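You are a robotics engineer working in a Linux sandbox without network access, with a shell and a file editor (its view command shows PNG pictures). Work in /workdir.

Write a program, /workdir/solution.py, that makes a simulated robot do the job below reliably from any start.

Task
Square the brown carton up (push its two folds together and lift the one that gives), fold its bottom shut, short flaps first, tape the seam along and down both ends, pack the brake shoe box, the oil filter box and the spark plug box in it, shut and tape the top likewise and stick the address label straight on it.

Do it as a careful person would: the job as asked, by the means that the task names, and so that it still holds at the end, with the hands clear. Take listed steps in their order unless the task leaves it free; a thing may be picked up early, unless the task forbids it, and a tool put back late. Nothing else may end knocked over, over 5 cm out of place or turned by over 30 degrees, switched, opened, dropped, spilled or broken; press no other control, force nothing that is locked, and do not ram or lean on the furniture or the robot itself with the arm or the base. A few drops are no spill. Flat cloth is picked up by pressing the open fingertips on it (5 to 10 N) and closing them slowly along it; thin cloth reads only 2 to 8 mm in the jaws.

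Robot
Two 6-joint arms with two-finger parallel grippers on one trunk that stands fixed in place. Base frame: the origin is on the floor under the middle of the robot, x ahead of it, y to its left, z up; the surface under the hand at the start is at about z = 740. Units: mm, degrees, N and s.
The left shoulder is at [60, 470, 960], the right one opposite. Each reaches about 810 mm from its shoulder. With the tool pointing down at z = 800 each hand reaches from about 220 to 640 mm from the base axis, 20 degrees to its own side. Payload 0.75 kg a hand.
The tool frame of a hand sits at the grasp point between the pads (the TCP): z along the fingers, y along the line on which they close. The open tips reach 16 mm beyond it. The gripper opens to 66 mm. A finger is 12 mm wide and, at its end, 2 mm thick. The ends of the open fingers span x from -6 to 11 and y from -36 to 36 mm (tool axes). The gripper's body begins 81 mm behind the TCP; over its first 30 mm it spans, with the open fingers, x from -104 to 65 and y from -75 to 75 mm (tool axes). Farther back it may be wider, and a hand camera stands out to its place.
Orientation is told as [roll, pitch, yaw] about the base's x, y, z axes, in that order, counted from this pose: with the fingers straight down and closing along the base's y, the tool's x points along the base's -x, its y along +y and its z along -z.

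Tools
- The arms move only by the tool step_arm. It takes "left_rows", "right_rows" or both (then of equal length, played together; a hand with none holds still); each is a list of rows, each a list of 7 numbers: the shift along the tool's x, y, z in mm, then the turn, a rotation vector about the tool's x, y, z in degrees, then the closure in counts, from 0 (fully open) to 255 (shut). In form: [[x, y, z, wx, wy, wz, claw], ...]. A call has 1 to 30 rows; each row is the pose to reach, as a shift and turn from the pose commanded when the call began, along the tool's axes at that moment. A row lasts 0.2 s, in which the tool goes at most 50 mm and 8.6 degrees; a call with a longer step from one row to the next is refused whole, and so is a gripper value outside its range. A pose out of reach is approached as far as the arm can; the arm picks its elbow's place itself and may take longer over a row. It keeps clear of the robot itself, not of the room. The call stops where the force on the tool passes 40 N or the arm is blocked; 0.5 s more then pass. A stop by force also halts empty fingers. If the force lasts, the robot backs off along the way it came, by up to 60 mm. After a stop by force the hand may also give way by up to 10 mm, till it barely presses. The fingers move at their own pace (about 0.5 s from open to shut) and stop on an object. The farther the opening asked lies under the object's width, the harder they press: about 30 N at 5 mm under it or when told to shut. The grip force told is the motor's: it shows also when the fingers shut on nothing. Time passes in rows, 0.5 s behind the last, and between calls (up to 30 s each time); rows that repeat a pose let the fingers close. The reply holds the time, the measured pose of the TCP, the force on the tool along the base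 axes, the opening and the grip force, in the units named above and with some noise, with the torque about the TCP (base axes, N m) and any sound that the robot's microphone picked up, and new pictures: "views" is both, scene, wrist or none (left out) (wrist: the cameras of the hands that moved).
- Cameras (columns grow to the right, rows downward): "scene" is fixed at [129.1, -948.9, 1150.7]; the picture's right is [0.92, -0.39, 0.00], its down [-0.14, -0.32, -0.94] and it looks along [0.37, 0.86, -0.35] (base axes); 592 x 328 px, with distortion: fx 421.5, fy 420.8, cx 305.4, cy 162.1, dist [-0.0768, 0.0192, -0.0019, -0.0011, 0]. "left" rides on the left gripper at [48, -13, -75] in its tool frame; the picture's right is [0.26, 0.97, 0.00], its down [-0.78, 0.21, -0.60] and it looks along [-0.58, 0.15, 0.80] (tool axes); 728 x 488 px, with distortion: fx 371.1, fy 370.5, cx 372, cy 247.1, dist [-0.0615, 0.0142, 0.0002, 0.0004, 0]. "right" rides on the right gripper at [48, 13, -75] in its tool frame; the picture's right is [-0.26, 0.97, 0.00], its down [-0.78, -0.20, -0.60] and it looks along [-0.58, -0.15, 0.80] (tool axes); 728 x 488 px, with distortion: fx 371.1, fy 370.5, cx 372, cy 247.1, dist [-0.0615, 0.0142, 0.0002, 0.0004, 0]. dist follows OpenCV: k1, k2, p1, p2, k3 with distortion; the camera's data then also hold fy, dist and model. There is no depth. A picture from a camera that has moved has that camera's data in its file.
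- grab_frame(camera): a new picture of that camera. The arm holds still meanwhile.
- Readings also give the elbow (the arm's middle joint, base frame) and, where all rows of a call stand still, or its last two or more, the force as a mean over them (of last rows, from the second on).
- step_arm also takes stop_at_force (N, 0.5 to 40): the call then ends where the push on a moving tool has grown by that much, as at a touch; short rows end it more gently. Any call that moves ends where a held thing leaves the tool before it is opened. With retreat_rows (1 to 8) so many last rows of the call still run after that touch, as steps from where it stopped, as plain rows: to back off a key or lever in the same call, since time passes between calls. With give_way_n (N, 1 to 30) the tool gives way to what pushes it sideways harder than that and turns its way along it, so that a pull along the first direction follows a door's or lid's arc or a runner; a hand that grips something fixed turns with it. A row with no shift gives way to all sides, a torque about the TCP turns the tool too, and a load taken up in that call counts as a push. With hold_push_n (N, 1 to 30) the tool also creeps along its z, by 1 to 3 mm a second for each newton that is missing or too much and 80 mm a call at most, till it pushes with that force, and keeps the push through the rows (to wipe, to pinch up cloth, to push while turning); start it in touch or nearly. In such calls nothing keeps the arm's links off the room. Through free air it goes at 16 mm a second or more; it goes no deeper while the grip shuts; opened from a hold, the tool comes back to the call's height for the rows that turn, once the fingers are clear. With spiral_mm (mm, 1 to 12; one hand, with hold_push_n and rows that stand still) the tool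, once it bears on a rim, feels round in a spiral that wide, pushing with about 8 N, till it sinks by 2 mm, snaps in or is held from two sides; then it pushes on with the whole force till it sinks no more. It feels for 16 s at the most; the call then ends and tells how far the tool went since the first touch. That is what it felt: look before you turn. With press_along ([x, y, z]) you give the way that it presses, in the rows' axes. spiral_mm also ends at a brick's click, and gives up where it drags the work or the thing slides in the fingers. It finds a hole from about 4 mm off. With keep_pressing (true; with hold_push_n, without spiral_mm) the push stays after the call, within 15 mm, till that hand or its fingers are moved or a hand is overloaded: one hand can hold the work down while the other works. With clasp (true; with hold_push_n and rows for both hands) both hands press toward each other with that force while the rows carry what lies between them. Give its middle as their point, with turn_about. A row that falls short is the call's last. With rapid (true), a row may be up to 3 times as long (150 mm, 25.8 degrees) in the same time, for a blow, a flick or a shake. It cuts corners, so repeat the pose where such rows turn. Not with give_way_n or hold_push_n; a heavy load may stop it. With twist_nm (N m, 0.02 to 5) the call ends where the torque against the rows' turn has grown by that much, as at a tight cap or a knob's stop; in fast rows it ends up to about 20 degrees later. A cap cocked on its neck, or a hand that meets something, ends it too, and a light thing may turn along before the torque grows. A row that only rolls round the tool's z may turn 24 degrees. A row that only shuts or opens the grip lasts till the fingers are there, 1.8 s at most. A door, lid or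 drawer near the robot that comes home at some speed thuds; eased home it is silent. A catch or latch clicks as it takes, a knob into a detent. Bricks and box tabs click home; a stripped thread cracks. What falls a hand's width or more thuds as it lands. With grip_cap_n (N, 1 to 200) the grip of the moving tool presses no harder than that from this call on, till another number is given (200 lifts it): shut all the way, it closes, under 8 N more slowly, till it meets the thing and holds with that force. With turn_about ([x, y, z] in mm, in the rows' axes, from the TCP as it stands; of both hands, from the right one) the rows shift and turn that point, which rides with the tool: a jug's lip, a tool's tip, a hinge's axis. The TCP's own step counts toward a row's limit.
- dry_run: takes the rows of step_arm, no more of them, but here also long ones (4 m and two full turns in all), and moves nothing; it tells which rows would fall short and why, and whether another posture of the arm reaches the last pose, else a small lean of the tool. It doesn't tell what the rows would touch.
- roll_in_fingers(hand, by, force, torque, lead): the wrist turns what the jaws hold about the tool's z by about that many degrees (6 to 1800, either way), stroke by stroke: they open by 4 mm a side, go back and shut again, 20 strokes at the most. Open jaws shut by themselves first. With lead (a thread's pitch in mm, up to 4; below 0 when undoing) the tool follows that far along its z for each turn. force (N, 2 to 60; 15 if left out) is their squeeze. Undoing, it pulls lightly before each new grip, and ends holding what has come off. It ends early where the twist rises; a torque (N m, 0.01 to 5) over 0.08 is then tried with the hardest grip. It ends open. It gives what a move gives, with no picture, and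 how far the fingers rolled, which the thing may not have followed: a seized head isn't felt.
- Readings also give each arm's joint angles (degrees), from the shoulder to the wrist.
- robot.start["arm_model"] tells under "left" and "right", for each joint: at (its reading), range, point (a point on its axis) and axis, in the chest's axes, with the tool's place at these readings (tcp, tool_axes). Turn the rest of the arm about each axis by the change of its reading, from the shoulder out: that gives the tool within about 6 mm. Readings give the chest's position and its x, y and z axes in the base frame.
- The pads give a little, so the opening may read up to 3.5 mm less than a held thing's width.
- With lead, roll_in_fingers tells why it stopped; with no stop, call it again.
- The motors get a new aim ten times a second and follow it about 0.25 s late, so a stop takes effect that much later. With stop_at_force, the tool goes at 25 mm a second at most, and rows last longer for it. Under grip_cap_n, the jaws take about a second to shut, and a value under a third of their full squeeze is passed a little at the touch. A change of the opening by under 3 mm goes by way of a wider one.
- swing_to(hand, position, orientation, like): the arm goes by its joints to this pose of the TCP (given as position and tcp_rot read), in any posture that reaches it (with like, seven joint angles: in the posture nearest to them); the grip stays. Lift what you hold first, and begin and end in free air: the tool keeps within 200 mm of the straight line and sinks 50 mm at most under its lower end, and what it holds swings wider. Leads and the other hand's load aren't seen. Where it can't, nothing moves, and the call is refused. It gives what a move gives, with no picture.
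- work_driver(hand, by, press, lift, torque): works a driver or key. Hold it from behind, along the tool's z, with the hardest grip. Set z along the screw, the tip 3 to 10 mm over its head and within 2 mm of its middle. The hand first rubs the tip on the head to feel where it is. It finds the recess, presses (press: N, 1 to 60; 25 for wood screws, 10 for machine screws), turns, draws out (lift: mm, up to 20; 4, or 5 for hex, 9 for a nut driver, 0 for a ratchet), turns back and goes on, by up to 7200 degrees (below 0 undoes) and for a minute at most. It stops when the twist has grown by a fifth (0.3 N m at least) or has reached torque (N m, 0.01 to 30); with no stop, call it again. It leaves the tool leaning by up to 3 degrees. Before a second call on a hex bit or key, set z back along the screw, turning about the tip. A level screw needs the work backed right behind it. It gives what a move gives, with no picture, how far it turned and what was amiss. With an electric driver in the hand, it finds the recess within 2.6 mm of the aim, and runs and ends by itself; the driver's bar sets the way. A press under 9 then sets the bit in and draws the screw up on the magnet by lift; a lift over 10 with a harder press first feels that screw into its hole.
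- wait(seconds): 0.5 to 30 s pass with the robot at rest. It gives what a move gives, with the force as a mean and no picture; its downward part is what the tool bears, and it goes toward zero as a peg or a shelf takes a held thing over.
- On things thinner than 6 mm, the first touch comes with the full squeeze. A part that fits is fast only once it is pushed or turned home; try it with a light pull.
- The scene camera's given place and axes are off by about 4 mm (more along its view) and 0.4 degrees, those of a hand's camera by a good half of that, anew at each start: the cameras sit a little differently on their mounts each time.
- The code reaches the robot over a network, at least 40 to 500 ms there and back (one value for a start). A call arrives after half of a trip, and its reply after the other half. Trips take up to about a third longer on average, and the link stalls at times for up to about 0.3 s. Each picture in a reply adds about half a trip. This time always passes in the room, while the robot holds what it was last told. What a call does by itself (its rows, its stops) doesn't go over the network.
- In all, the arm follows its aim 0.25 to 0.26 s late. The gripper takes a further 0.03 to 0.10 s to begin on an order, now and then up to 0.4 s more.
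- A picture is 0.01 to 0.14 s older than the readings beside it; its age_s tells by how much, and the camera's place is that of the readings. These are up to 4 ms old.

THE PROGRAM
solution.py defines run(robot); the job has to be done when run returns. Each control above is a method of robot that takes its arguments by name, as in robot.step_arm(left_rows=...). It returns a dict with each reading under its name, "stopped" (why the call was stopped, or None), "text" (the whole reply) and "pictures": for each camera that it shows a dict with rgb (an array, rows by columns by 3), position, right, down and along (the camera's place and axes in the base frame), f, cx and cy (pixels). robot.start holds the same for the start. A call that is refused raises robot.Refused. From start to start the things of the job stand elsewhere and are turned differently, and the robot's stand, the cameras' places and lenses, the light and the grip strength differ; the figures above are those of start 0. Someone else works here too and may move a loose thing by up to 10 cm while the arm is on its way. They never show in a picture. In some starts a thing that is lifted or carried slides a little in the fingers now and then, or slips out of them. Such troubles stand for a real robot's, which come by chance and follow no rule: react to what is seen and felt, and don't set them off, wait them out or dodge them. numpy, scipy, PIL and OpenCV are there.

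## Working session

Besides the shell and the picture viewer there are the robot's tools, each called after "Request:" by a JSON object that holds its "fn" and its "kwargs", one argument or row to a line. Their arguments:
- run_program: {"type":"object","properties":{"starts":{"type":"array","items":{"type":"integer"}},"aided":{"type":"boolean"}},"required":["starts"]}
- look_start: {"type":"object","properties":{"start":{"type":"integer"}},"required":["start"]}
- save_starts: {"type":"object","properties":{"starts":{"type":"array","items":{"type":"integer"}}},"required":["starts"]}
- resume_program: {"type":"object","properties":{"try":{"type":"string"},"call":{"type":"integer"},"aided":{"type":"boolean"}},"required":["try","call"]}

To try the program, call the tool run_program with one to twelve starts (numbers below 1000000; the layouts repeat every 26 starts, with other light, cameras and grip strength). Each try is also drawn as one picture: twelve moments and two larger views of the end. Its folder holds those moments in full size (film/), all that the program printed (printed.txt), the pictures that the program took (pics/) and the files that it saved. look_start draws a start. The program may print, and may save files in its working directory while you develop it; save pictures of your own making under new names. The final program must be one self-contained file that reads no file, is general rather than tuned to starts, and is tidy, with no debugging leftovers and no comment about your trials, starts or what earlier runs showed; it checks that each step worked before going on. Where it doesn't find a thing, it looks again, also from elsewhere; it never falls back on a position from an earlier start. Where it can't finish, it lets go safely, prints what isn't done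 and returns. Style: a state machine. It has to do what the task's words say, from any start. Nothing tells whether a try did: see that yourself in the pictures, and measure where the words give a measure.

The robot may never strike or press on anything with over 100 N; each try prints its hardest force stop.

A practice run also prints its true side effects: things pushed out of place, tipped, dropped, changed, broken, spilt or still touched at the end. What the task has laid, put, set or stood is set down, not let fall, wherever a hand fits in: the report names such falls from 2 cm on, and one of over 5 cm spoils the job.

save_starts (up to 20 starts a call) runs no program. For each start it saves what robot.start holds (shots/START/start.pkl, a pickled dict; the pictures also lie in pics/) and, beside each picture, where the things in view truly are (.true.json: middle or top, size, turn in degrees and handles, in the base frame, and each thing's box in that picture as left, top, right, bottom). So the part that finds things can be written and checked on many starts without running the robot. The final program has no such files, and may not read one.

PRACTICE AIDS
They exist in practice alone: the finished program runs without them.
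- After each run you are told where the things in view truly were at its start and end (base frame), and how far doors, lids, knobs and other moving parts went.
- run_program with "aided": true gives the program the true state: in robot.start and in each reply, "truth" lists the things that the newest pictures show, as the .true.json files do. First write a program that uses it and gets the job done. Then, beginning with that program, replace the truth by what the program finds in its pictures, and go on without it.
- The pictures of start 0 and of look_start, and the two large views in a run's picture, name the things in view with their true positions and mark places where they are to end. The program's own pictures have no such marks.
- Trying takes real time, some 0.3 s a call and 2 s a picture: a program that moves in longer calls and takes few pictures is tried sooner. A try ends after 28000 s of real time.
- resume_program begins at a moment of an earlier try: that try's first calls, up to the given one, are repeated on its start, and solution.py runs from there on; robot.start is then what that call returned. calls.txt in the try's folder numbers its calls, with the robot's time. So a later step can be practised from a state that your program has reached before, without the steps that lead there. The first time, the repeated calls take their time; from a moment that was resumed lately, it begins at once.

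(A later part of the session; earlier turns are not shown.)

```bash
cd /workdir/fin; sed -n 1,340p job.py
```

```text
GUN_NAME, LABEL_NAME = 'tape gun', 'address label'
TAPING_SPOT, PACKING_SPOT, SQUARING_SPOT = vec(400, -90), vec(380, -10), vec(410, -170)
TAPING_YAWS = (-107, -101, -113, -95)
GLANCE_FROM = {'left': vec(-0.25, 0.65, 0.75), 'right': vec(-0.25, -0.65, 0.75)}


def need(condition, otherwise):
    if not condition:
        raise Trouble(otherwise)
    return condition


def effort(steps, carton):
    """What it costs to do these steps with the carton so; infinite if one cannot be done."""
    total = 0.0
    for step in steps:
        total += cost_of(step(carton))
        if total == math.inf:
            break
    return total


class Bench:
    """The robot at its table: where things are, and the moves that the steps of the job have in common."""

    def __init__(self, robot):
        self.body = Body(robot)
        self.eyes, self.arm = Eyes(self.body), self.body.arm
        self.things, self.packed, self.edges, self.carton = {}, {}, [], None
        self.hold, self.gun_home = USUAL_HOLD, None

    def thing(self, name):
        return self.things.get(name) or self.packed[name].at(self.carton.T @ self.packed[name].T)

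    def blocks(self, *without):
        without += tuple(arm.holds for arm in self.arm.values())
        return [b for name in (*self.things, *self.packed) if name not in without for b in self.thing(name).blocks()]

    def planner(self, *without):
        return Planner(self.arm, self.blocks(*without))

    def on_table(self, points):
        """How far points are from the table's edges."""
        return np.min([-apply(inv(edge), points)[..., 0] for edge in self.edges], 0)

    def begin(self, plan):
        """The hands go to the starts of their runs, if need be after the idle ones have made way."""
        blocks = self.blocks() + self.carton.blocks()
        for made_way in (False, True):
            try:
                for hand, run in need(plan, 'the arms find no way to do it').items():
                    self.body.travel(hand, run.q[0], blocks, None if self.arm[hand].holds else run.widths[0])
                return self.body.settle(*plan)
            except NoWay:
                if made_way:
                    raise
                self.park()

    def park(self):
        for hand, arm in self.arm.items():
            if not arm.press.any() and not arm.holds:
                self.body.travel(hand, PARK, self.blocks() + self.carton.blocks())

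    def views_of(self, target, hands=HANDS, ranges=(330, 280, 390), sides=GLANCE_FROM):
        """Pictures of a place from these hands and from the fixed camera."""
        plan = {}
        for hand in hands:
            blocks = self.blocks() + self.carton.blocks() + self.arm[other(hand)].blocks() * bool(self.arm[other(hand)].press.any())
            plan[hand] = Planner(self.arm, blocks).viewpoint(hand, target, sides[hand], ranges)
        plan = {hand: run for hand, run in plan.items() if run}
        if plan:
            self.begin(plan)
        return [self.eyes.look(camera) for camera in (*plan, 'scene')]

    def glance(self):
        """Looks where the carton is and how it is folded; gives the pictures."""
        for ranges in ((330, 280, 390), (450, 390, 330)):
            views = self.views_of(self.carton.T[:3, 3], ranges=ranges)
            carton, fit = find_carton(views, self.carton, solids(self.blocks(*self.packed)))
            if fit.support > 0.45:
                self.carton = carton
                return views
        raise Trouble('the carton is not to be seen')

    def approach(self, plan):
        """Goes to the start of a plan for the carton, and sees that the carton is still there."""
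        self.begin(plan)
        views, around = [self.eyes.look('scene')], solids(self.blocks(*self.packed))
        _, here = fit_carton(views, self.carton, around)
        if here.support < 0.5:
            carton, there = fit_carton(views, self.carton, around, 130)
            if there.support > max(0.55, here.support + 0.2) and apart(carton.T, self.carton.T)[0] > 15:
                self.carton = carton
                raise Trouble('the carton has been moved')

    def search(self, name):
        """Looks for a thing on the table or in the carton, first where it was."""
        thing, around = self.thing(name), solids(self.blocks(name) + self.carton.blocks())
        for target in (thing.T[:3, 3], self.carton.T[:3, 3], vec(380, 250 if name in BOXES else -500, TABLE)):
            hands = [hand for hand, arm in self.arm.items() if not arm.press.any() and not arm.holds]
            views = self.views_of(target, hands, sides={hand: side + EZ for hand, side in GLANCE_FROM.items()})
            if name in BOXES:
                barred = [(self.gun_home[:3, 3], 200)]
                tries = [find_box(views, box, around, barred) for box in (BOXES[name], *BOXES[name].tumbled())]
            else:
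                tries = [locate(views, thing, around, 130, range(-40, 41, 10))]
            found, fit = max(tries, key=lambda pair: pair[1].count * pair[1].support)
            if fit.support > 0.45 and fit.count > 20:
                return self.note(name, found)
        raise Trouble(f'the {name} is not to be seen')

    def note(self, name, thing):
        self.things.pop(name, None)
        self.packed.pop(name, None)
        if name in BOXES and self.carton.contains(thing.T[:3, 3]):
            self.packed[name] = thing.at(inv(self.carton.T) @ raised(thing.T, max(TABLE + FLOOR - thing.T[2, 3], 0)))
        else:
            self.things[name] = thing

    def sight(self, name, hand):
        """The hand's camera tells where exactly a thing is; gives the shift from where it was thought to be, or None."""
        before = self.thing(name)
        thing, fit = locate([self.eyes.look(hand)], before, solids(self.blocks(name) + self.carton.blocks()))
        if fit.support < 0.45 or fit.count < 15:
            return None
        self.note(name, thing)
        return thing.T @ inv(before.T)

    def close_in(self, name, hand, run):
        """Goes to the start of a run that takes hold of a thing, and gives its poses for where the thing proves to be."""
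        self.begin({hand: need(run, f'the {name} is out of reach')})
        shift = self.sight(name, hand)
        if shift is None:
            self.search(name)
            raise Trouble(f'the {name} has been moved')
        return shift @ np.array(run.poses)

    def spots(self, carton, near, yaws):
        """Places where the carton would stand clear, with what speaks against each, the best first."""
        blocks, found = self.blocks(*self.packed), []
        for dx, dy, yaw in itertools.product(range(-80, 81, 20), range(-140, 101, 20), yaws):
            there = carton.moved(*(near + (dx, dy)), carton.yaw + wrap(yaw - carton.yaw, 180))
            gap = min(there.gap(blocks), self.on_table(there.T[:3, 3]) - 85)
            if gap > 8:
                found.append((math.hypot(dx, dy) / 20 + abs(yaw - yaws[0]) / 5 + max(0, 45 - gap) / 5, there))
        return sorted(found, key=lambda pair: pair[0])

    def best_spot(self, carton, steps, near, yaws):
        tried = ((against + effort(steps, there), there) for against, there in self.spots(carton, near, yaws)[:150])
        good = list(itertools.islice((pair for pair in tried if pair[0] < math.inf), 4))
        return min(need(good, 'there is no place where the arms can work on the carton'), key=lambda pair: pair[0])[1]

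    def arrange(self, steps, near, yaws):
        """Slides the carton to where the steps can be done, unless they can be done where it is."""
        for _ in range(3):
            if effort(steps, self.carton) < math.inf:
                return
            self.slide_to(self.best_spot(self.carton, steps, near, yaws))
        raise Trouble('the carton does not get to where the arms can work on it')

    def slide_to(self, goal, turn=None):
        """Slides the carton, with a new pair of walls between the fingertips for each quarter turn."""
        start = self.carton.yaw
        turn = wrap(goal.yaw - start) if turn is None else turn
        cuts = sorted((yaw for yaw in range(-585, 586, 90) if 14 < (yaw - start) * np.sign(turn) < abs(turn) - 14), reverse=bool(turn < 0))
        pivot = max(self.spots(self.carton, TAPING_SPOT, [0])[:12] or [(0, goal)], key=lambda pair: self.swing_room(pair[1]) - 2 * pair[0])[1]
        for yaw in (*cuts, start + turn):
            there = pivot if yaw in cuts else goal
            leg = wrap(yaw - self.carton.yaw)
            plan = self.planner(*self.packed).slide(self.carton, *there.T[:2, 3], leg)
            self.approach(plan)
            count = len(plan['left'].poses)
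            self.body.play(plan, 1, 2, speed=5)
            self.body.play(plan, 3, count - 3)
            self.carton = self.carton.moved(*there.T[:2, 3], yaw)
            self.body.play(plan, count - 2, count - 1)
        self.glance()

    def swing_room(self, carton):
        """How much room the carton has to turn where it stands, as far as that matters."""
        column = carton.T[:3, 3] * (1, 1, 0) + np.outer((770, 810, 850), EZ)
        return distances(column, [*self.blocks(*self.packed), ROBOT_STAND], 165, -np.inf).min()

    def tip_over(self, end, steps, near, yaws):
        """Lifts the carton, turns it with that end up and sets it down where the steps can be done."""
        turned = next(tippings(self.carton, end, *self.carton.T[:2, 3], 0))[-1].over_table()
        goal = self.best_spot(turned, steps, near, yaws)
        turn = wrap(goal.yaw - turned.yaw)
        for x, y, turn in ((*goal.T[:2, 3], turn * (abs(turn) < 50)), (*TAPING_SPOT, 0), (*self.carton.T[:2, 3], 0)):
            tried = [(self.planner().carry(path), path) for path in tippings(self.carton, end, x, y, turn)]
            plan, path = min(tried, key=lambda pair: cost_of(pair[0]))
            if plan:
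                break
        self.approach(plan)
        count = len(plan['left'].poses)
        self.body.play(plan, 1, 2, speed=4, hold=2)
        self.body.play(plan, 3, count - 4, speed=10)
        self.carton = path[-1].over_table()
        self.body.play(plan, count - 3, count - 1, speed=4)
        self.glance()
        need(end * self.carton.T[2, 1] > 0.9, 'the carton has not come to stand on its end')

    def free_places(self, name, ys, best):
        """Places for a box on the table, well clear of all else; with their costs and the box's rim at each."""
        places, _, rim = footprints(self.thing(name), range(230, 561, 20), ys, range(0, 180, 30), raised(np.eye(4), TABLE + 3))
        rim = rim + TABLE * EZ
        gap = distances(rim, self.blocks(name) + self.carton.blocks() + [ROBOT_STAND], 70, -np.inf).min(1)
        keep = (self.on_table(rim).min(1) > 20) & (gap > 25)
        return places[keep], ((70 - gap) / 6 + np.linalg.norm(places[:, :2, 3] - best, axis=1) / 40)[keep], rim[keep]

    def move_box(self, name, places, costs):
        """Takes a box from above and sets it down at the best of these places, or else where both hands reach it."""
        box = self.thing(name)
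        for places, costs in ((places, costs), self.free_places(name, range(-10, 200, 15), (300, 150))[:2]):
            tried = [(*self.planner(name).shift_box(hand, box, places, costs, self.carton), hand) for hand in HANDS]
            _, pick, put, hand = min(tried, key=lambda option: option[0])
            if pick:
                break
        need(pick, f'there is no way to bring the {name} to its place')
        pick.widths[0] = OPEN
        arm, (over, at, up) = self.arm[hand], self.close_in(name, hand, pick)
        self.body.move({hand: blend(at, over, 0.4)}, widths={hand: pick.widths[1]})
        self.body.settle(hand)
        self.body.move({hand: at}, speed=5)
        box = self.thing(name)
        need(abs(self.body.grip(hand, SHUT) - box.size[1]) < 7, f'the fingers have missed the {name}')
        held = box.at(inv(at) @ box.T)
        arm.holds, arm.held, arm.load = name, held.blocks(), (0.1, 10 * EZ)
        try:
            self.body.move({hand: up})
            self.begin({hand: put})
            need(arm.width > box.size[1] - 7, f'the {name} has slipped out of the fingers')
            self.body.move({hand: put.poses[1]})
            self.body.settle(hand)
            self.body.move({hand: put.poses[2]}, speed=5)
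        except Trouble:
            if arm.width > box.size[1] - 7:
                self.body.move({hand: raised(arm.goal, 20)})
                self.body.travel(hand, pick.q[2], self.blocks() + self.carton.blocks())
                self.body.move({hand: [up, raised(at, 2)]})
            raise
        landed = put.poses[2] @ held.T
        self.note(name, box.at(pose((*landed[:2, 3], TABLE + (landed[2, 3] > TABLE + 20) * (landed[2, 3] - TABLE - 3)), rz(heading(landed[:3, 0])))))
        arm.empty()
        self.body.grip(hand, put.widths[2])
        self.body.move({hand: put.poses[0]})
        self.body.grip(hand, OPEN)
        if self.sight(name, hand) is None:
            self.search(name)

    def take_gun(self):
        arm = self.arm['right']
        pick = self.planner(GUN_NAME).pick_gun(self.things[GUN_NAME].T)
        if pick:
            pick.widths[0] = OPEN
        over, at, *lift = self.close_in(GUN_NAME, 'right', pick)
        self.body.move({'right': blend(at, over, 0.5)}, widths={'right': 54})
        self.body.settle('right')
        self.body.move({'right': at}, speed=6)
        need(16 < self.body.grip('right', SHUT) < 28, 'the fingers have missed the tape gun')
        self.gun_home, arm.holds, arm.load = self.things.pop(GUN_NAME).T, GUN_NAME, (0.25, 0 * EZ)
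        self.body.move({'right': lift[:-1]}, speed=10)
        arm.load = (0.46, 110 * EZ)
        self.body.move({'right': lift[-1]}, speed=10)
        self.see_gun(vec(-100, 0, 29, self.hold[3], 0), (8, 0.6, 5, 8, 5))

    def see_gun(self, hold, doubt=(5, 0.6, 3, 3, 3)):
        """The right hand's camera tells how the gun sits in the fingers."""
        arm = self.arm['right']
        need(arm.width > 14, 'the tape gun has slipped out of the fingers')
        found, fit = fit_hold(self.eyes.look('right'), arm.actual, arm.width, hold, doubt)
        self.hold = found if fit.count > 20 else hold
        arm.held, arm.point = GUN.at(gun_in_hand(self.hold)).blocks(), apply(gun_in_hand(self.hold), ROLLER)

    def carry_gun(self, goal):
        blocks = self.carton.blocks() + self.arm['left'].blocks()
        run = need(self.planner().carry_gun(goal, self.hold, blocks), 'there is no way for the tape gun')
        self.body.move({'right': run.poses}, speed=16, turn=5)
        self.body.settle('right')
        self.see_gun(self.hold)

    def lay_gun(self):
        arm = self.arm['right']
        self.carry_gun(gun_tipped(self.gun_home, 70, 45))
        run = need(self.planner().lay_gun(self.gun_home, self.hold, arm.q), 'there is no way to lay the tape gun down')
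        self.body.move({'right': run.poses[0]})
        arm.load = (0.25, 0 * EZ)
        self.body.move({'right': run.poses[1:]}, speed=10)
        arm.empty()
        self.things[GUN_NAME] = GUN.at(self.gun_home)
        self.body.grip('right', OPEN)
        self.body.move({'right': raised(arm.goal, 80)}, speed=12)
        if self.sight(GUN_NAME, 'right') is None:
            self.search(GUN_NAME)

    def lift_off(self, hand, height=30.0):
        self.body.move(press={hand: NO_PUSH})
        self.body.move({hand: raised(self.arm[hand].goal, height)})

    def feel_table(self, plan):
        """Each hand, over the table at its run's second pose, touches it; the run is raised or lowered to suit."""
        poses = {hand: run.poses[1] for hand, run in plan.items()}

        def height(T):
            return min(apply(T, (x, 0, 15))[2] for x in (-1.5, 8.5)) - TABLE

        for depth in (4, 8, 12):
            self.body.move({hand: raised(T, -height(T) - depth) for hand, T in poses.items()}, speed=2, hold=1)
            if all(self.arm[hand].lag()[2] > 2 for hand in plan):
                break
        for hand, run in plan.items():
            level = height(self.arm[hand].actual)
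            run.poses = [raised(T, level) for T in run.poses]


class Job(Bench):
    """The state machine. Each state does one step, checks it and gives the next; after trouble it is entered again."""

    def __init__(self, robot):
        super().__init__(robot)
        self.strips = {BOTTOM: [], TOP: []}

    @property
    def end(self):
        return TOP if self.carton.T[2, 1] > 0 else BOTTOM

    def survey(self):
        views = []
        self.body.travel('right', PARK, UNSEEN, OPEN)
        for hand in HANDS:
            for q in SURVEY[hand]:
                self.body.travel(hand, vec(*q), UNSEEN, OPEN)
                views.append(self.eyes.look(hand))
            self.body.travel(hand, PARK, UNSEEN)
        views.append(self.eyes.look('scene'))
        self.eyes.learn_cameras(views)
        flat = FLAT.at(pose((*thickest(views, 'card', TABLE + 8, 240), TABLE), rz(-60)))
        things = {'carton': locate(views[-1:], flat, (), 80, range(-90, 90, 10), 12)[0]}
```

```bash
cd /workdir/fin; sed -n 341,650p job.py
```

```text
        self.eyes.calibrate(views, things, (70, 45, 25, 14), 14)
        things[GUN_NAME], things['label feeder'] = find_gun(views)[0], find_feeder(views)[0]
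        for name, box in BOXES.items():
            things[name] = find_box(views, box, (), [(things[GUN_NAME].T[:3, 3], 200)])[0]
        need(self.eyes.calibrate(views, things, (20, 12, 8, 5, 3, 3), 7) > 0.55, 'the pictures do not agree')
        self.carton = Carton(things.pop('carton').T).over_table()
        self.things, self.gun_home, self.edges = things, things[GUN_NAME].T, find_table(views)
        things[LABEL_NAME] = JUTTING_LABEL.at(things['label feeder'].T)
        things['leaflet'] = find_leaflet(views) or LEAFLET.at(pose((590, -200, TABLE)))
        for name in (GUN_NAME, 'label feeder', *BOXES):
            if locate(views, things[name])[1].support < 0.4:
                self.search(name)
        return self.make_room

    def make_room(self):
        """Boxes that lie where the carton or the hands will be are set aside."""
        fold = apply(self.carton.T, (-235, 0, 0))[:2]
        zones = [(TAPING_SPOT, 175), (PACKING_SPOT, 165), (fold, 105), (SQUARING_SPOT + (0, 235), 105)]

        def freedom(points):
            return np.min([np.linalg.norm(points[..., :2] - middle, axis=-1) - radius for middle, radius in zones], 0)

        for name, box in BOXES.items():
            if freedom(apply(self.things[name].T, footprints(box, [0], [0], [0], np.eye(4))[2])).min() < 0:
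                places, costs, rim = self.free_places(name, range(150, 451, 20), (360, 280))
                keep = freedom(rim).min(1) > 10
                self.move_box(name, places[keep], costs[keep])
                return self.make_room
        return self.square

    def square(self):
        for _ in range(5):
            plan = self.planner().square(self.carton)
            if self.carton.shear > 15 or cost_of(plan) < 25 and abs(self.carton.yaw + 93) < 14:
                break
            self.drag_flat()
        self.approach(plan)
        self.body.play(plan, 1, 1, speed=5)
        self.body.settle(*HANDS, within=0.8)
        if self.carton.shear < 15:
            self.feel_table(plan)
        count = len(plan['left'].poses)
        self.body.play(plan, 1, 4, speed=4)
        self.body.play(plan, 5, count - 6, speed=6, turn=3, hold=10)
        self.body.play(plan, count - 5, count - 1, speed=6, turn=3)
        front, yaw = self.carton.wall('front')[:3, 3], self.carton.yaw
        shapes = [Carton(pose(front, rz(yaw)) @ pose(ry(-shear) @ vec(75, 0, 0)), shear).over_table() for shear in (88, 2, 30, 60)]
        self.carton = shapes[0]
        views = self.views_of(front + 60 * EZ)
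        fits = [fit_carton(views, shape, solids(self.blocks()), 50) for shape in shapes]
        self.carton, fit = max(fits, key=lambda pair: pair[1].support)
        if fit.support < 0.6:
            self.glance()
        need(self.carton.shear > 78, 'the carton has not stayed square')
        return self.stand

    def drag_flat(self):
        """Draws the flat carton toward a place where it can be squared up."""
        planner = self.planner()
        goal = self.best_spot(self.carton, [planner.square], SQUARING_SPOT, (-93, -87, -99))
        goal = goal.moved(*goal.T[:2, 3], -93 + wrap(goal.yaw + 93, 180))
        here, turn = self.carton.T[:2, 3], wrap(goal.yaw - self.carton.yaw)
        legs = [(*(here + far * (goal.T[:2, 3] - here)), share * turn, hands) for far, share, hands in
                ((1, 1, HANDS), (1, 0.5, HANDS), (0.5, 0.5, HANDS), (0.5, 0.25, HANDS), (1, 0, ['right']), (0.5, 0, ['right']))]
        plan, leg = next(((plan, leg) for leg in legs for plan in [planner.drag(self.carton, *leg)] if plan), (None, None))
        self.approach(plan)
        count = len(plan['right'].poses)
        self.body.play(plan, 1, 1, speed=4, hold=2)
        self.body.play(plan, 2, count - 2, speed=7)
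        self.carton = self.carton.moved(leg[0], leg[1], self.carton.yaw + leg[2])
        self.body.move(press=dict.fromkeys(plan, NO_PUSH))
        self.body.play(plan, count - 1, count - 1)
        self.glance()

    def taping(self, end):
        """The steps that the next strip of tape takes, the cheapest to plan first."""
        planner, done = self.planner(GUN_NAME, *self.packed), len(self.strips[end])
        steps = [lambda k: planner.tape(k.folded(SIDES, end, 90), STRIP_STARTS[done], self.hold),
                 lambda k: planner.brace(k.folded(SIDES, end, 90))]
        planner_with_gun = self.planner(*self.packed)
        return steps + [planner_with_gun.hold if done else lambda k: planner_with_gun.long_flaps(k.folded(SHORT_SIDES, end, 88), end)]

    def shutting(self, end):
        return self.taping(end) + [lambda k: self.planner(*self.packed).short_flaps(k, end)]

    def stand(self):
        if self.carton.T[2, 1] > -0.9:
            self.tip_over(BOTTOM, self.shutting(BOTTOM), TAPING_SPOT, TAPING_YAWS)
        return self.fold_short

    def fold_short(self):
        end = self.end
        self.arrange(self.shutting(end), TAPING_SPOT, TAPING_YAWS)
        plan = self.planner(*self.packed).short_flaps(self.carton, end)
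        self.approach(plan)
        self.body.play(plan, 1, 7, speed=7)
        self.carton = self.carton.folded(SHORT_SIDES, end, 88)
        with contextlib.suppress(Stopped):
            self.body.play(plan, 8, 8, widths=dict.fromkeys(HANDS, 17), speed=7, hold=2)
        pinched = max(arm.width for arm in self.arm.values()) < 30
        with contextlib.suppress(Stopped):
            self.body.move({h: run.poses[7] for h, run in plan.items()}, dict.fromkeys(HANDS, NO_PUSH), dict.fromkeys(HANDS, OPEN), speed=7)
        self.body.move({h: [run.poses[6], raised(run.poses[6], 30)] for h, run in plan.items()}, dict.fromkeys(HANDS, NO_PUSH), speed=10)
        self.glance()
        need(pinched, 'a short flap has not been folded far enough')
        return self.fold_long

    def fold_long(self):
        end = self.end
        self.arrange(self.taping(end), TAPING_SPOT, TAPING_YAWS)
        plan = self.planner(*self.packed).long_flaps(self.carton.folded(SHORT_SIDES, end, 88), end)
        self.approach(plan)
        self.body.play(plan, 1, 4, speed=6)
        if max(arm.lag() @ -unit(arm.press) for arm in self.arm.values()) > 22:
            self.let_go()
            self.glance()
            return self.fold_short
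        self.body.play(plan, 5, 7, speed=6)
        self.carton = self.carton.folded(SIDES, end, 90)
        need(max(arm.lag()[2] for arm in self.arm.values()) < 12, 'the long flaps do not lie flat')
        self.lift_off('right', 60)
        return self.tape

    def tape(self):
        """One strip, from the top over the edge that faces the right hand and down that wall."""
        end = self.end
        if not self.arm['left'].press.any():
            if not self.strips[end]:
                return self.fold_long
            self.arrange(self.taping(end), TAPING_SPOT, TAPING_YAWS)
            plan = self.planner(*self.packed).hold(self.carton)
            self.approach(plan)
            self.body.play(plan, 1, 2, speed=5)
        face, first = seam(self.carton), STRIP_STARTS[len(self.strips[end])]
        stages, ahead = strip(first), face[:3, 0]

        def roll(stage, braced=False, **how):
            poses, pushes = [], []
            for x, z, lean, down, inward in stages[stage]:
                play = self.hold[4] if (self.hold[4] > 0) == bool(down) else PLAY if down else -PLAY
                poses.append(gun_on(face, x, z, lean) @ inv(gun_in_hand(np.append(self.hold[:4], play))))
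                pushes.append(-down * EZ - inward * ahead)
            self.hold = np.append(self.hold[:4], play)
            against = {'left': [-push - 0.3 * np.linalg.norm(push) * EZ for push in pushes]} if braced else {}
            self.body.move({'right': poses}, {'right': pushes, **against}, **how)

        self.take_gun()
        self.hold[4] = -PLAY
        need(self.planner(*self.packed).tape(self.carton, first, self.hold), 'the tape gun does not reach the seam as it hangs')
        self.carry_gun(gun_on(face, *stages['hover'][0][:3]))
        self.body.hears('rip')
        roll('land', speed=4, turn=2)
        for stage in ('along', 'to the edge'):
            self.see_gun(self.hold)
            roll(stage, speed=4)
        need(self.body.hears('rip'), 'no tape has come off the roll')
        roll('over', speed=4, turn=2)
        self.see_gun(self.hold)
        roll('round', speed=3)
        self.lift_off('left')
        brace = self.planner(*self.packed).brace(self.carton)
        self.begin(brace)
        self.body.play(brace, 1, 1, speed=5)
        roll('down', True, speed=3)
        on_wall = self.body.hears('rip')
        roll('cut', True, speed=4, turn=2)
        self.body.move(press=dict.fromkeys(HANDS, NO_PUSH))
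        roll('away', speed=6)
        cut = self.body.hears('snap')
        self.body.play(brace, 0, 0)
        self.lay_gun()
        self.glance()
        need(on_wall and cut, 'the tape has not gone down the end')
        self.strips[end].append(self.carton.facing('right', SHORT_SIDES))
        return self.turn if len(self.strips[end]) == 1 else self.flip if end == BOTTOM else self.label

    def turn(self):
        """Half a turn brings the other end of the seam round to the right hand."""
        if self.carton.facing('right', SHORT_SIDES) in self.strips[self.end] or abs(wrap(self.carton.yaw - TAPING_YAWS[0], 180)) > 40:
            untaped = next(side for side in SHORT_SIDES if side not in self.strips[self.end])
            yaw = TAPING_YAWS[0] + 180 * (untaped == 'left')
            goal = self.best_spot(self.carton.moved(*self.carton.T[:2, 3], yaw), self.taping(self.end), TAPING_SPOT, TAPING_YAWS)
            self.slide_to(goal)
            return self.turn
        return self.tape

    def packing(self):
        planner = self.planner(*self.packed)
        return [planner.reach_inside, planner.spread]

    def flip(self):
        if self.carton.T[2, 1] < 0.9:
            self.tip_over(TOP, self.packing(), PACKING_SPOT, (-100, -90, -110))
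        return self.spread

    def spread(self):
        self.arrange(self.packing(), PACKING_SPOT, (-100, -90, -110))
        plan = self.planner(*self.packed).spread(self.carton)
        self.approach(plan)
        self.body.play(plan, 1, 8, speed=7)
        self.carton = self.carton.folded(LONG_SIDES, TOP, -35)
        self.glance()
        need(max(self.carton.flaps[side, TOP] for side in LONG_SIDES) < -18, 'the long flaps have not stayed apart')
        return self.pack

    def pack(self):
        for name in BOXES:
            box = self.thing(name)
            rim = apply(inv(seam(self.carton)) @ box.T, footprints(box, [0], [0], [0], np.eye(4))[2])
            if name not in self.packed or room_in_carton(rim, box.T[2, 3] + box.size[2])[1].min() < -4:
                others = [self.thing(mate) for mate in self.packed if mate != name]
                self.move_box(name, *places_in(self.carton, name, box, others))
                return self.pack
        return self.fold_short

    def labelling(self, carton):
        """The best way to fetch the label and lay it on one half of the top: its runs, the hand, the grip and the place."""
        planner, best = self.planner(LABEL_NAME, *self.packed), None
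        for grip, hand in itertools.product(itertools.product((0, -15, 15, -30, 30), (1, -1)), HANDS):
            pinch = planner.pinch_label(hand, self.things['label feeder'].T @ LABEL, grip, carton)
            for side in (-35, 35) if pinch and pinch.cost < cost_of(best and best[0]) else ():
                place = seam(carton) @ pose((0, side, 0), rz(180 * (hand == 'right')))
                lay = planner.lay_label(hand, place, grip, carton)
                if lay and cost_of({**lay, 'pinch': pinch}) < cost_of(best and best[0]):
                    best = ({**lay, 'pinch': pinch}, hand, grip, place)
        return best

    def label(self):
        self.arrange([lambda k: (self.labelling(k) or [None])[0]], TAPING_SPOT - (0, 40), (-100, -90, -110, -80))
        feeder = self.things['label feeder']
        views = self.views_of(apply(feeder.T @ LABEL, (-30, 0, 0)), ['left'], (220, 280, 340), {'left': vec(-0.5, 0.3, 0.8)})
        feeder, fit = locate(views[:1], feeder, solids(self.carton.blocks()))
        if fit.support > 0.35:
            self.things['label feeder'] = feeder
        plan, hand, grip, place = need(self.labelling(self.carton), 'the label is out of reach')
        pinch, mate, arm = {hand: plan['pinch']}, other(hand), self.arm[hand]
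        self.begin(pinch)
        self.body.play(pinch, 1, 1)
        self.body.settle(hand)
        self.body.play(pinch, 2, 2, speed=4)
        self.body.grip(hand, SHUT)
        self.body.play(pinch, 3, 5, speed=5)
        self.things.pop(LABEL_NAME, None)
        arm.holds, arm.held = LABEL_NAME, [part((-35, 42), (-30, 30), (15, 110))]
        bring, press = {hand: plan[hand]}, {mate: plan[mate]}
        self.begin(bring)
        self.body.play(bring, 1, 1, speed=5)
        arm.empty()
        self.body.grip(hand, 12)
        self.body.travel(mate, plan[mate].q[1], self.blocks() + self.carton.blocks(), SHUT)
        self.body.settle(mate)
        self.body.play(press, 2, 3, speed=5)
        self.body.play(bring, 3, 5, speed=4)
        self.body.play(press, 4, 5)
        self.body.travel(hand, PARK, self.blocks() + self.carton.blocks())
        for x in (-42, 45):
            dab = self.planner().dab(mate, apply(place, (x, 0, 0)), self.carton)
            self.begin(dab)
            self.body.play(dab, 1, 4, speed=5)
        views = self.glance()
        stuck, fit = locate(views[:-1], STUCK_LABEL.at(place), (), 30, range(-20, 21, 5), 5)
        need(fit.support > 0.5, 'the label is not to be seen on the carton')
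        return self.finish

    def finish(self):
        self.park()

    def let_go(self):
        """Ends all pushes, draws the hands back and puts down what they hold."""
        self.body.move(press=dict.fromkeys(HANDS, NO_PUSH))
        for hand, arm in self.arm.items():
            if arm.holds in BOXES or not arm.holds and arm.width > 5:
                arm.empty()
                self.body.grip(hand, min(arm.width + 12, OPEN))
            with contextlib.suppress(NoWay):
                self.body.move({hand: [raised(arm.goal, 6) @ pose(-8 * EZ), raised(arm.goal, 45) @ pose(-20 * EZ)]})
        if self.arm['right'].holds == GUN_NAME:
            self.see_gun(np.append(self.hold[:4], -PLAY))
            self.lay_gun()

    def run(self, state):
        troubles = {}
        while state:
            try:
                state = self.enter(state)
            except Trouble as why:
                print(f'{state.__name__}: {why}')
                troubles[state] = troubles.get(state, 0) + 1
                with contextlib.suppress(Trouble):
                    self.let_go()
                    if self.carton:
                        self.glance()
                if troubles[state] > 3:
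                    print(f'Not done: {state.__name__} and what follows it.')
                    return

    def enter(self, state):
        return state()


def run(robot):
    job = Job(robot)
    job.run(job.survey)
```

```bash
cd /workdir/fin; cat pln.py mot.py
```

```text
def turns(axis, degrees):
    """Rotations about one axis by many angles."""
    return Rot.from_rotvec(np.outer(degrees, axis), degrees=True).as_matrix()


def poses_at(at, R, point):
    """Tool poses with the axes R that put the tool's `point` at `at`."""
    T = np.tile(np.eye(4), (len(R), 1, 1))
    T[:, :3, :3], T[:, :3, 3] = R, at - np.einsum('nij,nj->ni', R, np.broadcast_to(point, (len(R), 3)))
    return T


def all_axes():
    """Tool axes spread evenly over all that point level or down."""
    axes = []
    for tilt in range(0, 91, 10):
        for around in np.linspace(0, 360, 1 + int(32 * math.sin(math.radians(tilt))), endpoint=False):
            axes.append(rz(around) @ ry(tilt) @ rz(-around) @ DOWN @ turns(EZ, range(0, 360, 18)))
    return np.concatenate(axes)


AXES = all_axes()


def ik_all(shoulder, T):
    """Joint angles for many poses, in both postures of the wrist, with the index of each one's pose."""
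    T = inv(shoulder) @ T
    w = T[:, :3, 3] - WRIST * T[:, :3, 2]
    r = np.hypot(w[:, 0], w[:, 1])
    c = np.clip((r * r + w[:, 2] ** 2 - UPPER ** 2 - FORE ** 2) / (2 * UPPER * FORE), -1, 1)
    bend = np.arccos(c)
    q1 = np.degrees(np.arctan2(w[:, 1], w[:, 0]))
    q2 = np.degrees(np.arctan2(r, w[:, 2]) - np.arctan2(FORE * np.sin(bend), UPPER + FORE * c)) - UPPER_BEND
    q3 = np.degrees(bend) + UPPER_BEND
    M = (turns(EZ, q1) @ turns(EY, q2 + q3)).transpose(0, 2, 1) @ T[:, :3, :3]
    q5 = np.degrees(np.arccos(np.clip(M[:, 2, 2], -1, 1)))
    q4, q6 = np.degrees(np.arctan2(M[:, 1, 2], M[:, 0, 2])), np.degrees(np.arctan2(M[:, 2, 1], -M[:, 2, 0]))
    q = np.vstack([np.column_stack([q1, q2, q3, q4, q5, q6]),
                   np.column_stack([q1, q2, q3, wrap(q4 + 180), -q5, wrap(q6 + 180)])])
    return q, np.tile(np.arange(len(T)), 2)


class Key:
    """A moment of a move: the poses that would do, their costs, what must stay clear, and the push to have."""

    def __init__(self, poses, blocks, cost=0.0, width=0.0, touch=True, push=(0, 0, 0), held=()):
        self.poses, self.blocks, self.width, self.touch = np.reshape(poses, (-1, 4, 4)), list(blocks), width, touch
        self.cost, self.push, self.held = np.zeros(len(self.poses)) + cost, np.array(push, float), held

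    def options(self, arm, more=(), most=200):
        """Joint angles, poses and costs of the choices that are in reach and clear, also of the boxes in `more`."""
        q, index = ik_all(arm.shoulder, self.poses)
        room = np.minimum(np.minimum(q - arm.offset - Q_LO, Q_HI - q + arm.offset).min(1), q[:, 2] - 22)
        cost = self.cost[index] + (np.maximum(14 - room, 0) / 5) ** 2 + (np.maximum(22 - np.abs(q[:, 4]), 0) / 7) ** 2
        keep = np.flatnonzero(room > 3.5)
        keep = keep[np.argsort(cost[keep])][:4 * most]
        q, T, cost = q[keep], self.poses[index[keep]], cost[keep]
        if not len(q):
            return q, T, cost
        blocks = [*self.blocks, *more, ROBOT_STAND]
        shape = np.array([*hand_balls(self.width, 12 if self.touch else 0), *self.held])
        share = np.clip((15 - shape[:, 2]) / 60, 0.1, 1) if self.touch else 1
        world = shape[:, :3] @ T[:, :3, :3].transpose(0, 2, 1) + T[:, None, :3, 3]
        gap = ((distances(world, blocks, 56) - shape[:, 3]) / share).min(1)
        elbow = apply(arm.shoulder, turns(EZ, q[:, 0]) @ turns(EY, q[:, 1]) @ vec(60, 0, 300))
        wrist = T[:, :3, 3] - WRIST * T[:, :3, 2]
        forearm = elbow[:, None] + np.linspace(0.3, 1, 8)[:, None] * (wrist - elbow)[:, None]
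        gap = np.minimum(gap, distances(forearm, blocks, 60).min(1) - 38)
        cost = cost + (np.maximum(20 - gap, 0) / 5) ** 2
        keep = np.flatnonzero(gap > 2)
        keep = keep[np.argsort(cost[keep])][:2 * most]
        return q[keep], T[keep], cost[keep]


def pointing(at, blocks, toward, spread=60.0, **more):
    """The shut fingertips at a point, the hand pointing roughly `toward`."""
    off = np.degrees(np.arccos(np.clip(AXES[:, :, 2] @ unit(toward), -1, 1)))
    near = off < spread
    return Key(poses_at(at, AXES[near], TIP - EZ), blocks, 2 * (off[near] / spread) ** 2, **more)


class Run:
    """One hand's way through its keys: a pose, joint angles and a push for each."""

    def __init__(self, keys, poses, q, cost):
        self.poses, self.q, self.cost = poses, q, cost
        self.pushes, self.widths = [key.push for key in keys], [key.width for key in keys]


def choose(arm, keys, start=None, beside=None):
    """The cheapest smooth run through the keys, clear of the other hand's run; None if there is none."""
    layers, before, total = [], None if start is None else start[None], np.zeros(1)
    for i, key in enumerate(keys):
        at = min(i, len(beside.poses) - 1) if beside else 0
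        q, T, cost = key.options(arm, hand_blocks(beside.poses[at], beside.widths[at]) if beside else ())
        if not len(q):
            return None
        if before is None:
            total, came = cost + np.abs(q - arm.q) @ vec(0, 0, 0, 1, 1, 1) / 200, None
        else:
            step = np.abs(q[:, None] - before[None])
            ways = total + (step[..., 3:] ** 2).sum(-1) / 400 + np.where(step.max(-1) > 60, np.inf, 0)
            total, came = cost + ways.min(1), ways.argmin(1)
        layers.append((q, T, came))
        before = q
    k, poses, angles = int(total.argmin()), [], []
    for q, T, came in layers[::-1]:
        poses.insert(0, T[k])
        angles.insert(0, q[k])
        k = None if came is None else came[k]
    between = [blend(A, B, s) for A, B in zip(poses, poses[1:]) for s in (0.25, 0.5, 0.75, 1)]
    if np.isfinite(total.min()) and arm.reaches(between, angles[0]):
        return Run(keys, poses, angles, float(total.min()))
    return None


def cost_of(plan):
    return sum(run.cost for run in plan.values()) if plan else math.inf


# Servo model, per joint: sag (degrees per N m of weight), friction at rest and its growth with the load.
SAG = vec(0, 0.154, 0.11, 0.6, 0.4, 0)
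STICK = vec(0.24, 0.15, 0.10, 0.30, 0.12, 0.42)
STICK_LOAD = vec(0, 0.07, 0.085, 0.1, 0.06, 0.5)
FLEX = vec(0, 0.02, -0.16, 0, 0, 0)
GIVE = vec(0.78, 0.2, 0.17, 0.6, 0.4, 2.0)
PARK = vec(0, -20, 115, 0, 80, 0)
OPEN, SHUT = 66.0, 0.0
NO_PUSH = np.zeros(3)


class Trouble(Exception):
    """A step did not work."""


class NoWay(Trouble):
    """An arm cannot get to a pose."""


class Stopped(Trouble):
    """The robot ended a move early."""


def other(hand):
    return HANDS[hand == 'left']


class Arm:
    """One arm: turns true tool poses into commands, allowing for its mount, joint offsets, sag and friction."""

    def __init__(self, hand, reading):
        self.hand, self.shoulder, self.offset = hand, SHOULDER[hand], np.zeros(6)
        self.empty()
        self.take(reading)
        self.opening, self.adrift = self.width, True
        self.adopt()

    def empty(self):
        """No load (mass, centre), nothing held (name, boxes in tool axes); pushes act at the fingertips."""
        self.load, self.holds, self.held, self.point = (0.0, np.zeros(3)), None, [], TIP

    def take(self, reading):
        self.read = read_pose(self.hand, reading)
        q = ik(SHOULDER[self.hand], self.read, joints(self.hand, reading))
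        self.q_read = joints(self.hand, reading) if q is None else q
        self.width = reading[self.hand + '_gripper_width']

    def adopt(self):
        """Takes the pose that the arm is in as its goal."""
        self.sent, self.q, self.goal = self.read.copy(), self.bent() + self.offset, self.actual
        self.way, self.bias, self.press = np.zeros(6), np.zeros(6), NO_PUSH

    def weight(self, q):
        T, P, A = chain(self.shoulder, q)
        tau = np.zeros(6)
        for mass, at, n in ((0.8, (P[1] + P[2]) / 2, 2), (0.75, (P[2] + P[3]) / 2, 3),
                            (1.0, apply(T, (0, 0, -120)), 6), (self.load[0], apply(T, self.load[1]), 6)):
            d = at - P[:n]
            tau[:n] += 0.00981 * mass * (A[:n, 1] * d[:, 0] - A[:n, 0] * d[:, 1])
        return tau

    def bent(self):
        return self.q_read + FLEX * self.weight(self.q_read)

    @property
    def actual(self):
        return fk(self.shoulder, self.bent() + self.offset)

    def lag(self):
        """Where the pushing point is, seen from where it should be."""
        return apply(self.actual, self.point) - apply(self.goal, self.point)

    def blocks(self):
        held = [(self.goal @ T, half) for T, half in self.held]
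        return hand_blocks(self.goal, self.width) + link_blocks(self.shoulder, self.q) + held

    def step(self, q, way, press=NO_PUSH):
        """A moment of a move, with the pose to command for it."""
        tau, (T, P, A) = self.weight(q), chain(self.shoulder, q)
        aimed = q - self.offset - (FLEX + SAG) * tau + way * (STICK + STICK_LOAD * np.abs(tau)) + self.bias
        if press.any():
            aimed += GIVE * (A * np.cross(apply(T, self.point) - P, press)).sum(1) / 1000
        aimed = np.clip(aimed, np.maximum(Q_LO + 0.1, (-180, -180, 17, -180, -180, -180)), Q_HI - 0.1)
        return T, q, way, press, fk(SHOULDER[self.hand], aimed)

    def reaches(self, poses, q):
        for T in poses:
            q = ik(self.shoulder, T, q)
            if q is None or slack(q - self.offset) < 1.5:
                return False
        return True


class Body:
    """Both arms. `heard` gathers the sounds that the robot picks up."""

    def __init__(self, robot):
        self.robot, self.heard = robot, []
        self.arm = {h: Arm(h, robot.start) for h in HANDS}

    def call(self, name, **arguments):
        try:
            reply = getattr(self.robot, name)(**arguments)
        except self.robot.Refused as why:
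            raise NoWay(f'{name} was refused: {why}')
        if 'left_position' in reply:
            for arm in self.arm.values():
                arm.take(reply)
        self.heard += [line for line in reply['text'].splitlines() if line.startswith('heard')]
        return reply

    def hears(self, sound):
        """Whether the sound came since this was last asked."""
        heard, self.heard = self.heard, []
        return any(sound in line for line in heard)

    def move(self, poses=None, press=None, widths=None, speed=8.0, turn=4.0, hold=0):
        """Plays tool poses, the hands in step; `press` holds the push to have at each pose, or at the last."""
        plan = {h: np.reshape(p, (-1, 4, 4)) for h, p in (poses or {}).items()}
        for h in {**(widths or {}), **(press or {})}:
            plan.setdefault(h, self.arm[h].goal[None])
            self.arm[h].opening = (widths or {}).get(h, self.arm[h].opening)
        count, keys = max(len(p) for p in plan.values()), {}
        for h, p in plan.items():
            arm = self.arm[h]
            push = np.reshape((press or {}).get(h, arm.press), (-1, 3))
            push = push if len(push) == count else np.linspace(arm.press, push[-1], count + 1)[1:]
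            keys[h] = [(arm.goal, arm.press)] + [(p[min(i, len(p) - 1)], push[i]) for i in range(count)]
        rows = {h: [] for h in plan}
        for i in range(count):
            gaps = [(*apart(k[i][0], k[i + 1][0]), np.linalg.norm(k[i + 1][1] - k[i][1])) for k in keys.values()]
            n = max(1, math.ceil((np.array(gaps) / (speed, turn, 2.0)).max() - 1e-6))
            for h, k in keys.items():
                (A, a), (B, b) = k[i], k[i + 1]
                rows[h] += [(blend(A, B, s), a + s * (b - a)) for s in np.arange(1, n + 1) / n]
        steps = {h: [] for h in plan}
        for h in plan:
            arm = self.arm[h]
            q, way, turning = arm.q, arm.way, arm.q
            for T, push in rows[h] + rows[h][-1:] * hold:
                q = ik(arm.shoulder, T, q)
                if q is None or slack(q - arm.offset) < min(0.5, slack(arm.q - arm.offset) - 0.5):
                    raise NoWay(f'the {h} arm does not reach {np.round(T[:3, 3])}')
                moved = np.abs(q - turning) > 0.06
                way, turning = np.where(moved, np.sign(q - turning), way), np.where(moved, q, turning)
                steps[h].append(arm.step(q, way, push))
        self.send(steps)

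    def play(self, plan, first, last, **how):
        """Plays the keys from `first` to `last` of each hand's run."""
        self.move({h: run.poses[first:last + 1] for h, run in plan.items()},
                  {h: run.pushes[first:last + 1] for h, run in plan.items()}, **how)

    def send(self, steps):
        spread, before = {h: [] for h in steps}, {h: self.arm[h].sent for h in steps}
        for row in zip(*steps.values()):
            n = max(1, math.ceil((np.array([apart(before[h], s[4]) for h, s in zip(steps, row)]) / (49.0, 8.4)).max()))
            for h, s in zip(steps, row):
                spread[h] += [s[:4] + (blend(before[h], s[4], (k + 1) / n),) for k in range(n)]
                before[h] = s[4]
        total = len(next(iter(spread.values())))
        size = math.ceil(total / math.ceil(total / 30))
        for first in range(0, total, size):
            rows = {}
            for h, s in spread.items():
                local = [inv(self.arm[h].sent) @ step[4] for step in s[first:first + size]]
                claw = min(255, max(0, round(255 * (1 - self.arm[h].opening / OPEN))))
                rows[h + '_rows'] = [[*map(float, D[:3, 3]), *map(float, logm(D[:3, :3])), claw] for D in local]
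            stopped = self.call('step_arm', **rows)['stopped']
            for h, s in spread.items():
                arm = self.arm[h]
                arm.goal, arm.q, arm.way, arm.press, arm.sent = s[first:first + size][-1]
                if stopped:
                    arm.adopt()
                    arm.adrift = True
            if stopped:
                raise Stopped(stopped)

    def grip(self, hand, width):
        self.move(widths={hand: width}, hold=3)
        return self.arm[hand].width

    def travel(self, hand, q, blocks, width=None):
        """Goes through free air to these joint angles, round the obstacles and the other arm."""
        arm = self.arm[hand]
        width = arm.opening if width is None else width
        held = [ball for T, half in arm.held for ball in balls((-half, half), T)]
        blocks = [*blocks, *self.arm[other(hand)].blocks()]
        if Room(arm, blocks, arm.width if held else width, held).gap(q) < 1:
            raise NoWay(f'something is where the {hand} hand has to go')
        passing = arm.opening if held else min(width, arm.opening)
        path = Room(arm, blocks, arm.width if held else passing, held).way(arm.q, q)
        if path is None:
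            raise NoWay(f'the {hand} arm finds no clear way')
        arm.bias, arm.opening, steps, before = np.zeros(6), passing, [], arm.q
        for p in path:
            n = 1 + int(np.max(np.abs(p - before) / (3.5, 3.5, 4.5, 6, 6, 7)) * (1.6 if held else 1))
            way = np.where(np.abs(p - before) > 0.06, np.sign(p - before), arm.way)
            steps += [arm.step(before + s * (p - before), way) for s in np.arange(1, n + 1) / n]
            before = p
        self.send({hand: steps})
        if width > passing:
            self.grip(hand, width)
        if arm.adrift:
            self.anchor(arm)

    def anchor(self, arm):
        """Rows are relative, so after a stop the command is tied to a known pose again."""
        like = np.insert((arm.q - arm.offset) * SIGN[arm.hand], 2, 0)
        with contextlib.suppress(NoWay):
            arm.adrift = bool(self.call('swing_to', hand=arm.hand, position=arm.sent[:3, 3].tolist(),
                                        orientation=to_rpy(arm.sent[:3, :3]).tolist(), like=like.tolist())['stopped'])

    def settle(self, *hands, within=1.2):
        """Takes out what is left of the error in free air."""
        for _ in range(3):
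            steps = {}
            for arm in (self.arm[h] for h in hands):
                off, turned = apart(arm.actual, arm.goal)
                if off > within or turned > within * 0.7:
                    error = arm.q - arm.bent() - arm.offset
                    big = np.abs(error) > 0.05
                    arm.bias = arm.bias + np.where(big & ((np.sign(error) == arm.way) | (np.abs(error) > 0.4)), error, 0)
                    steps[arm.hand] = [arm.step(arm.q, np.where(big, np.sign(error), arm.way), arm.press)]
            if not steps:
                return
            self.send(steps)
```

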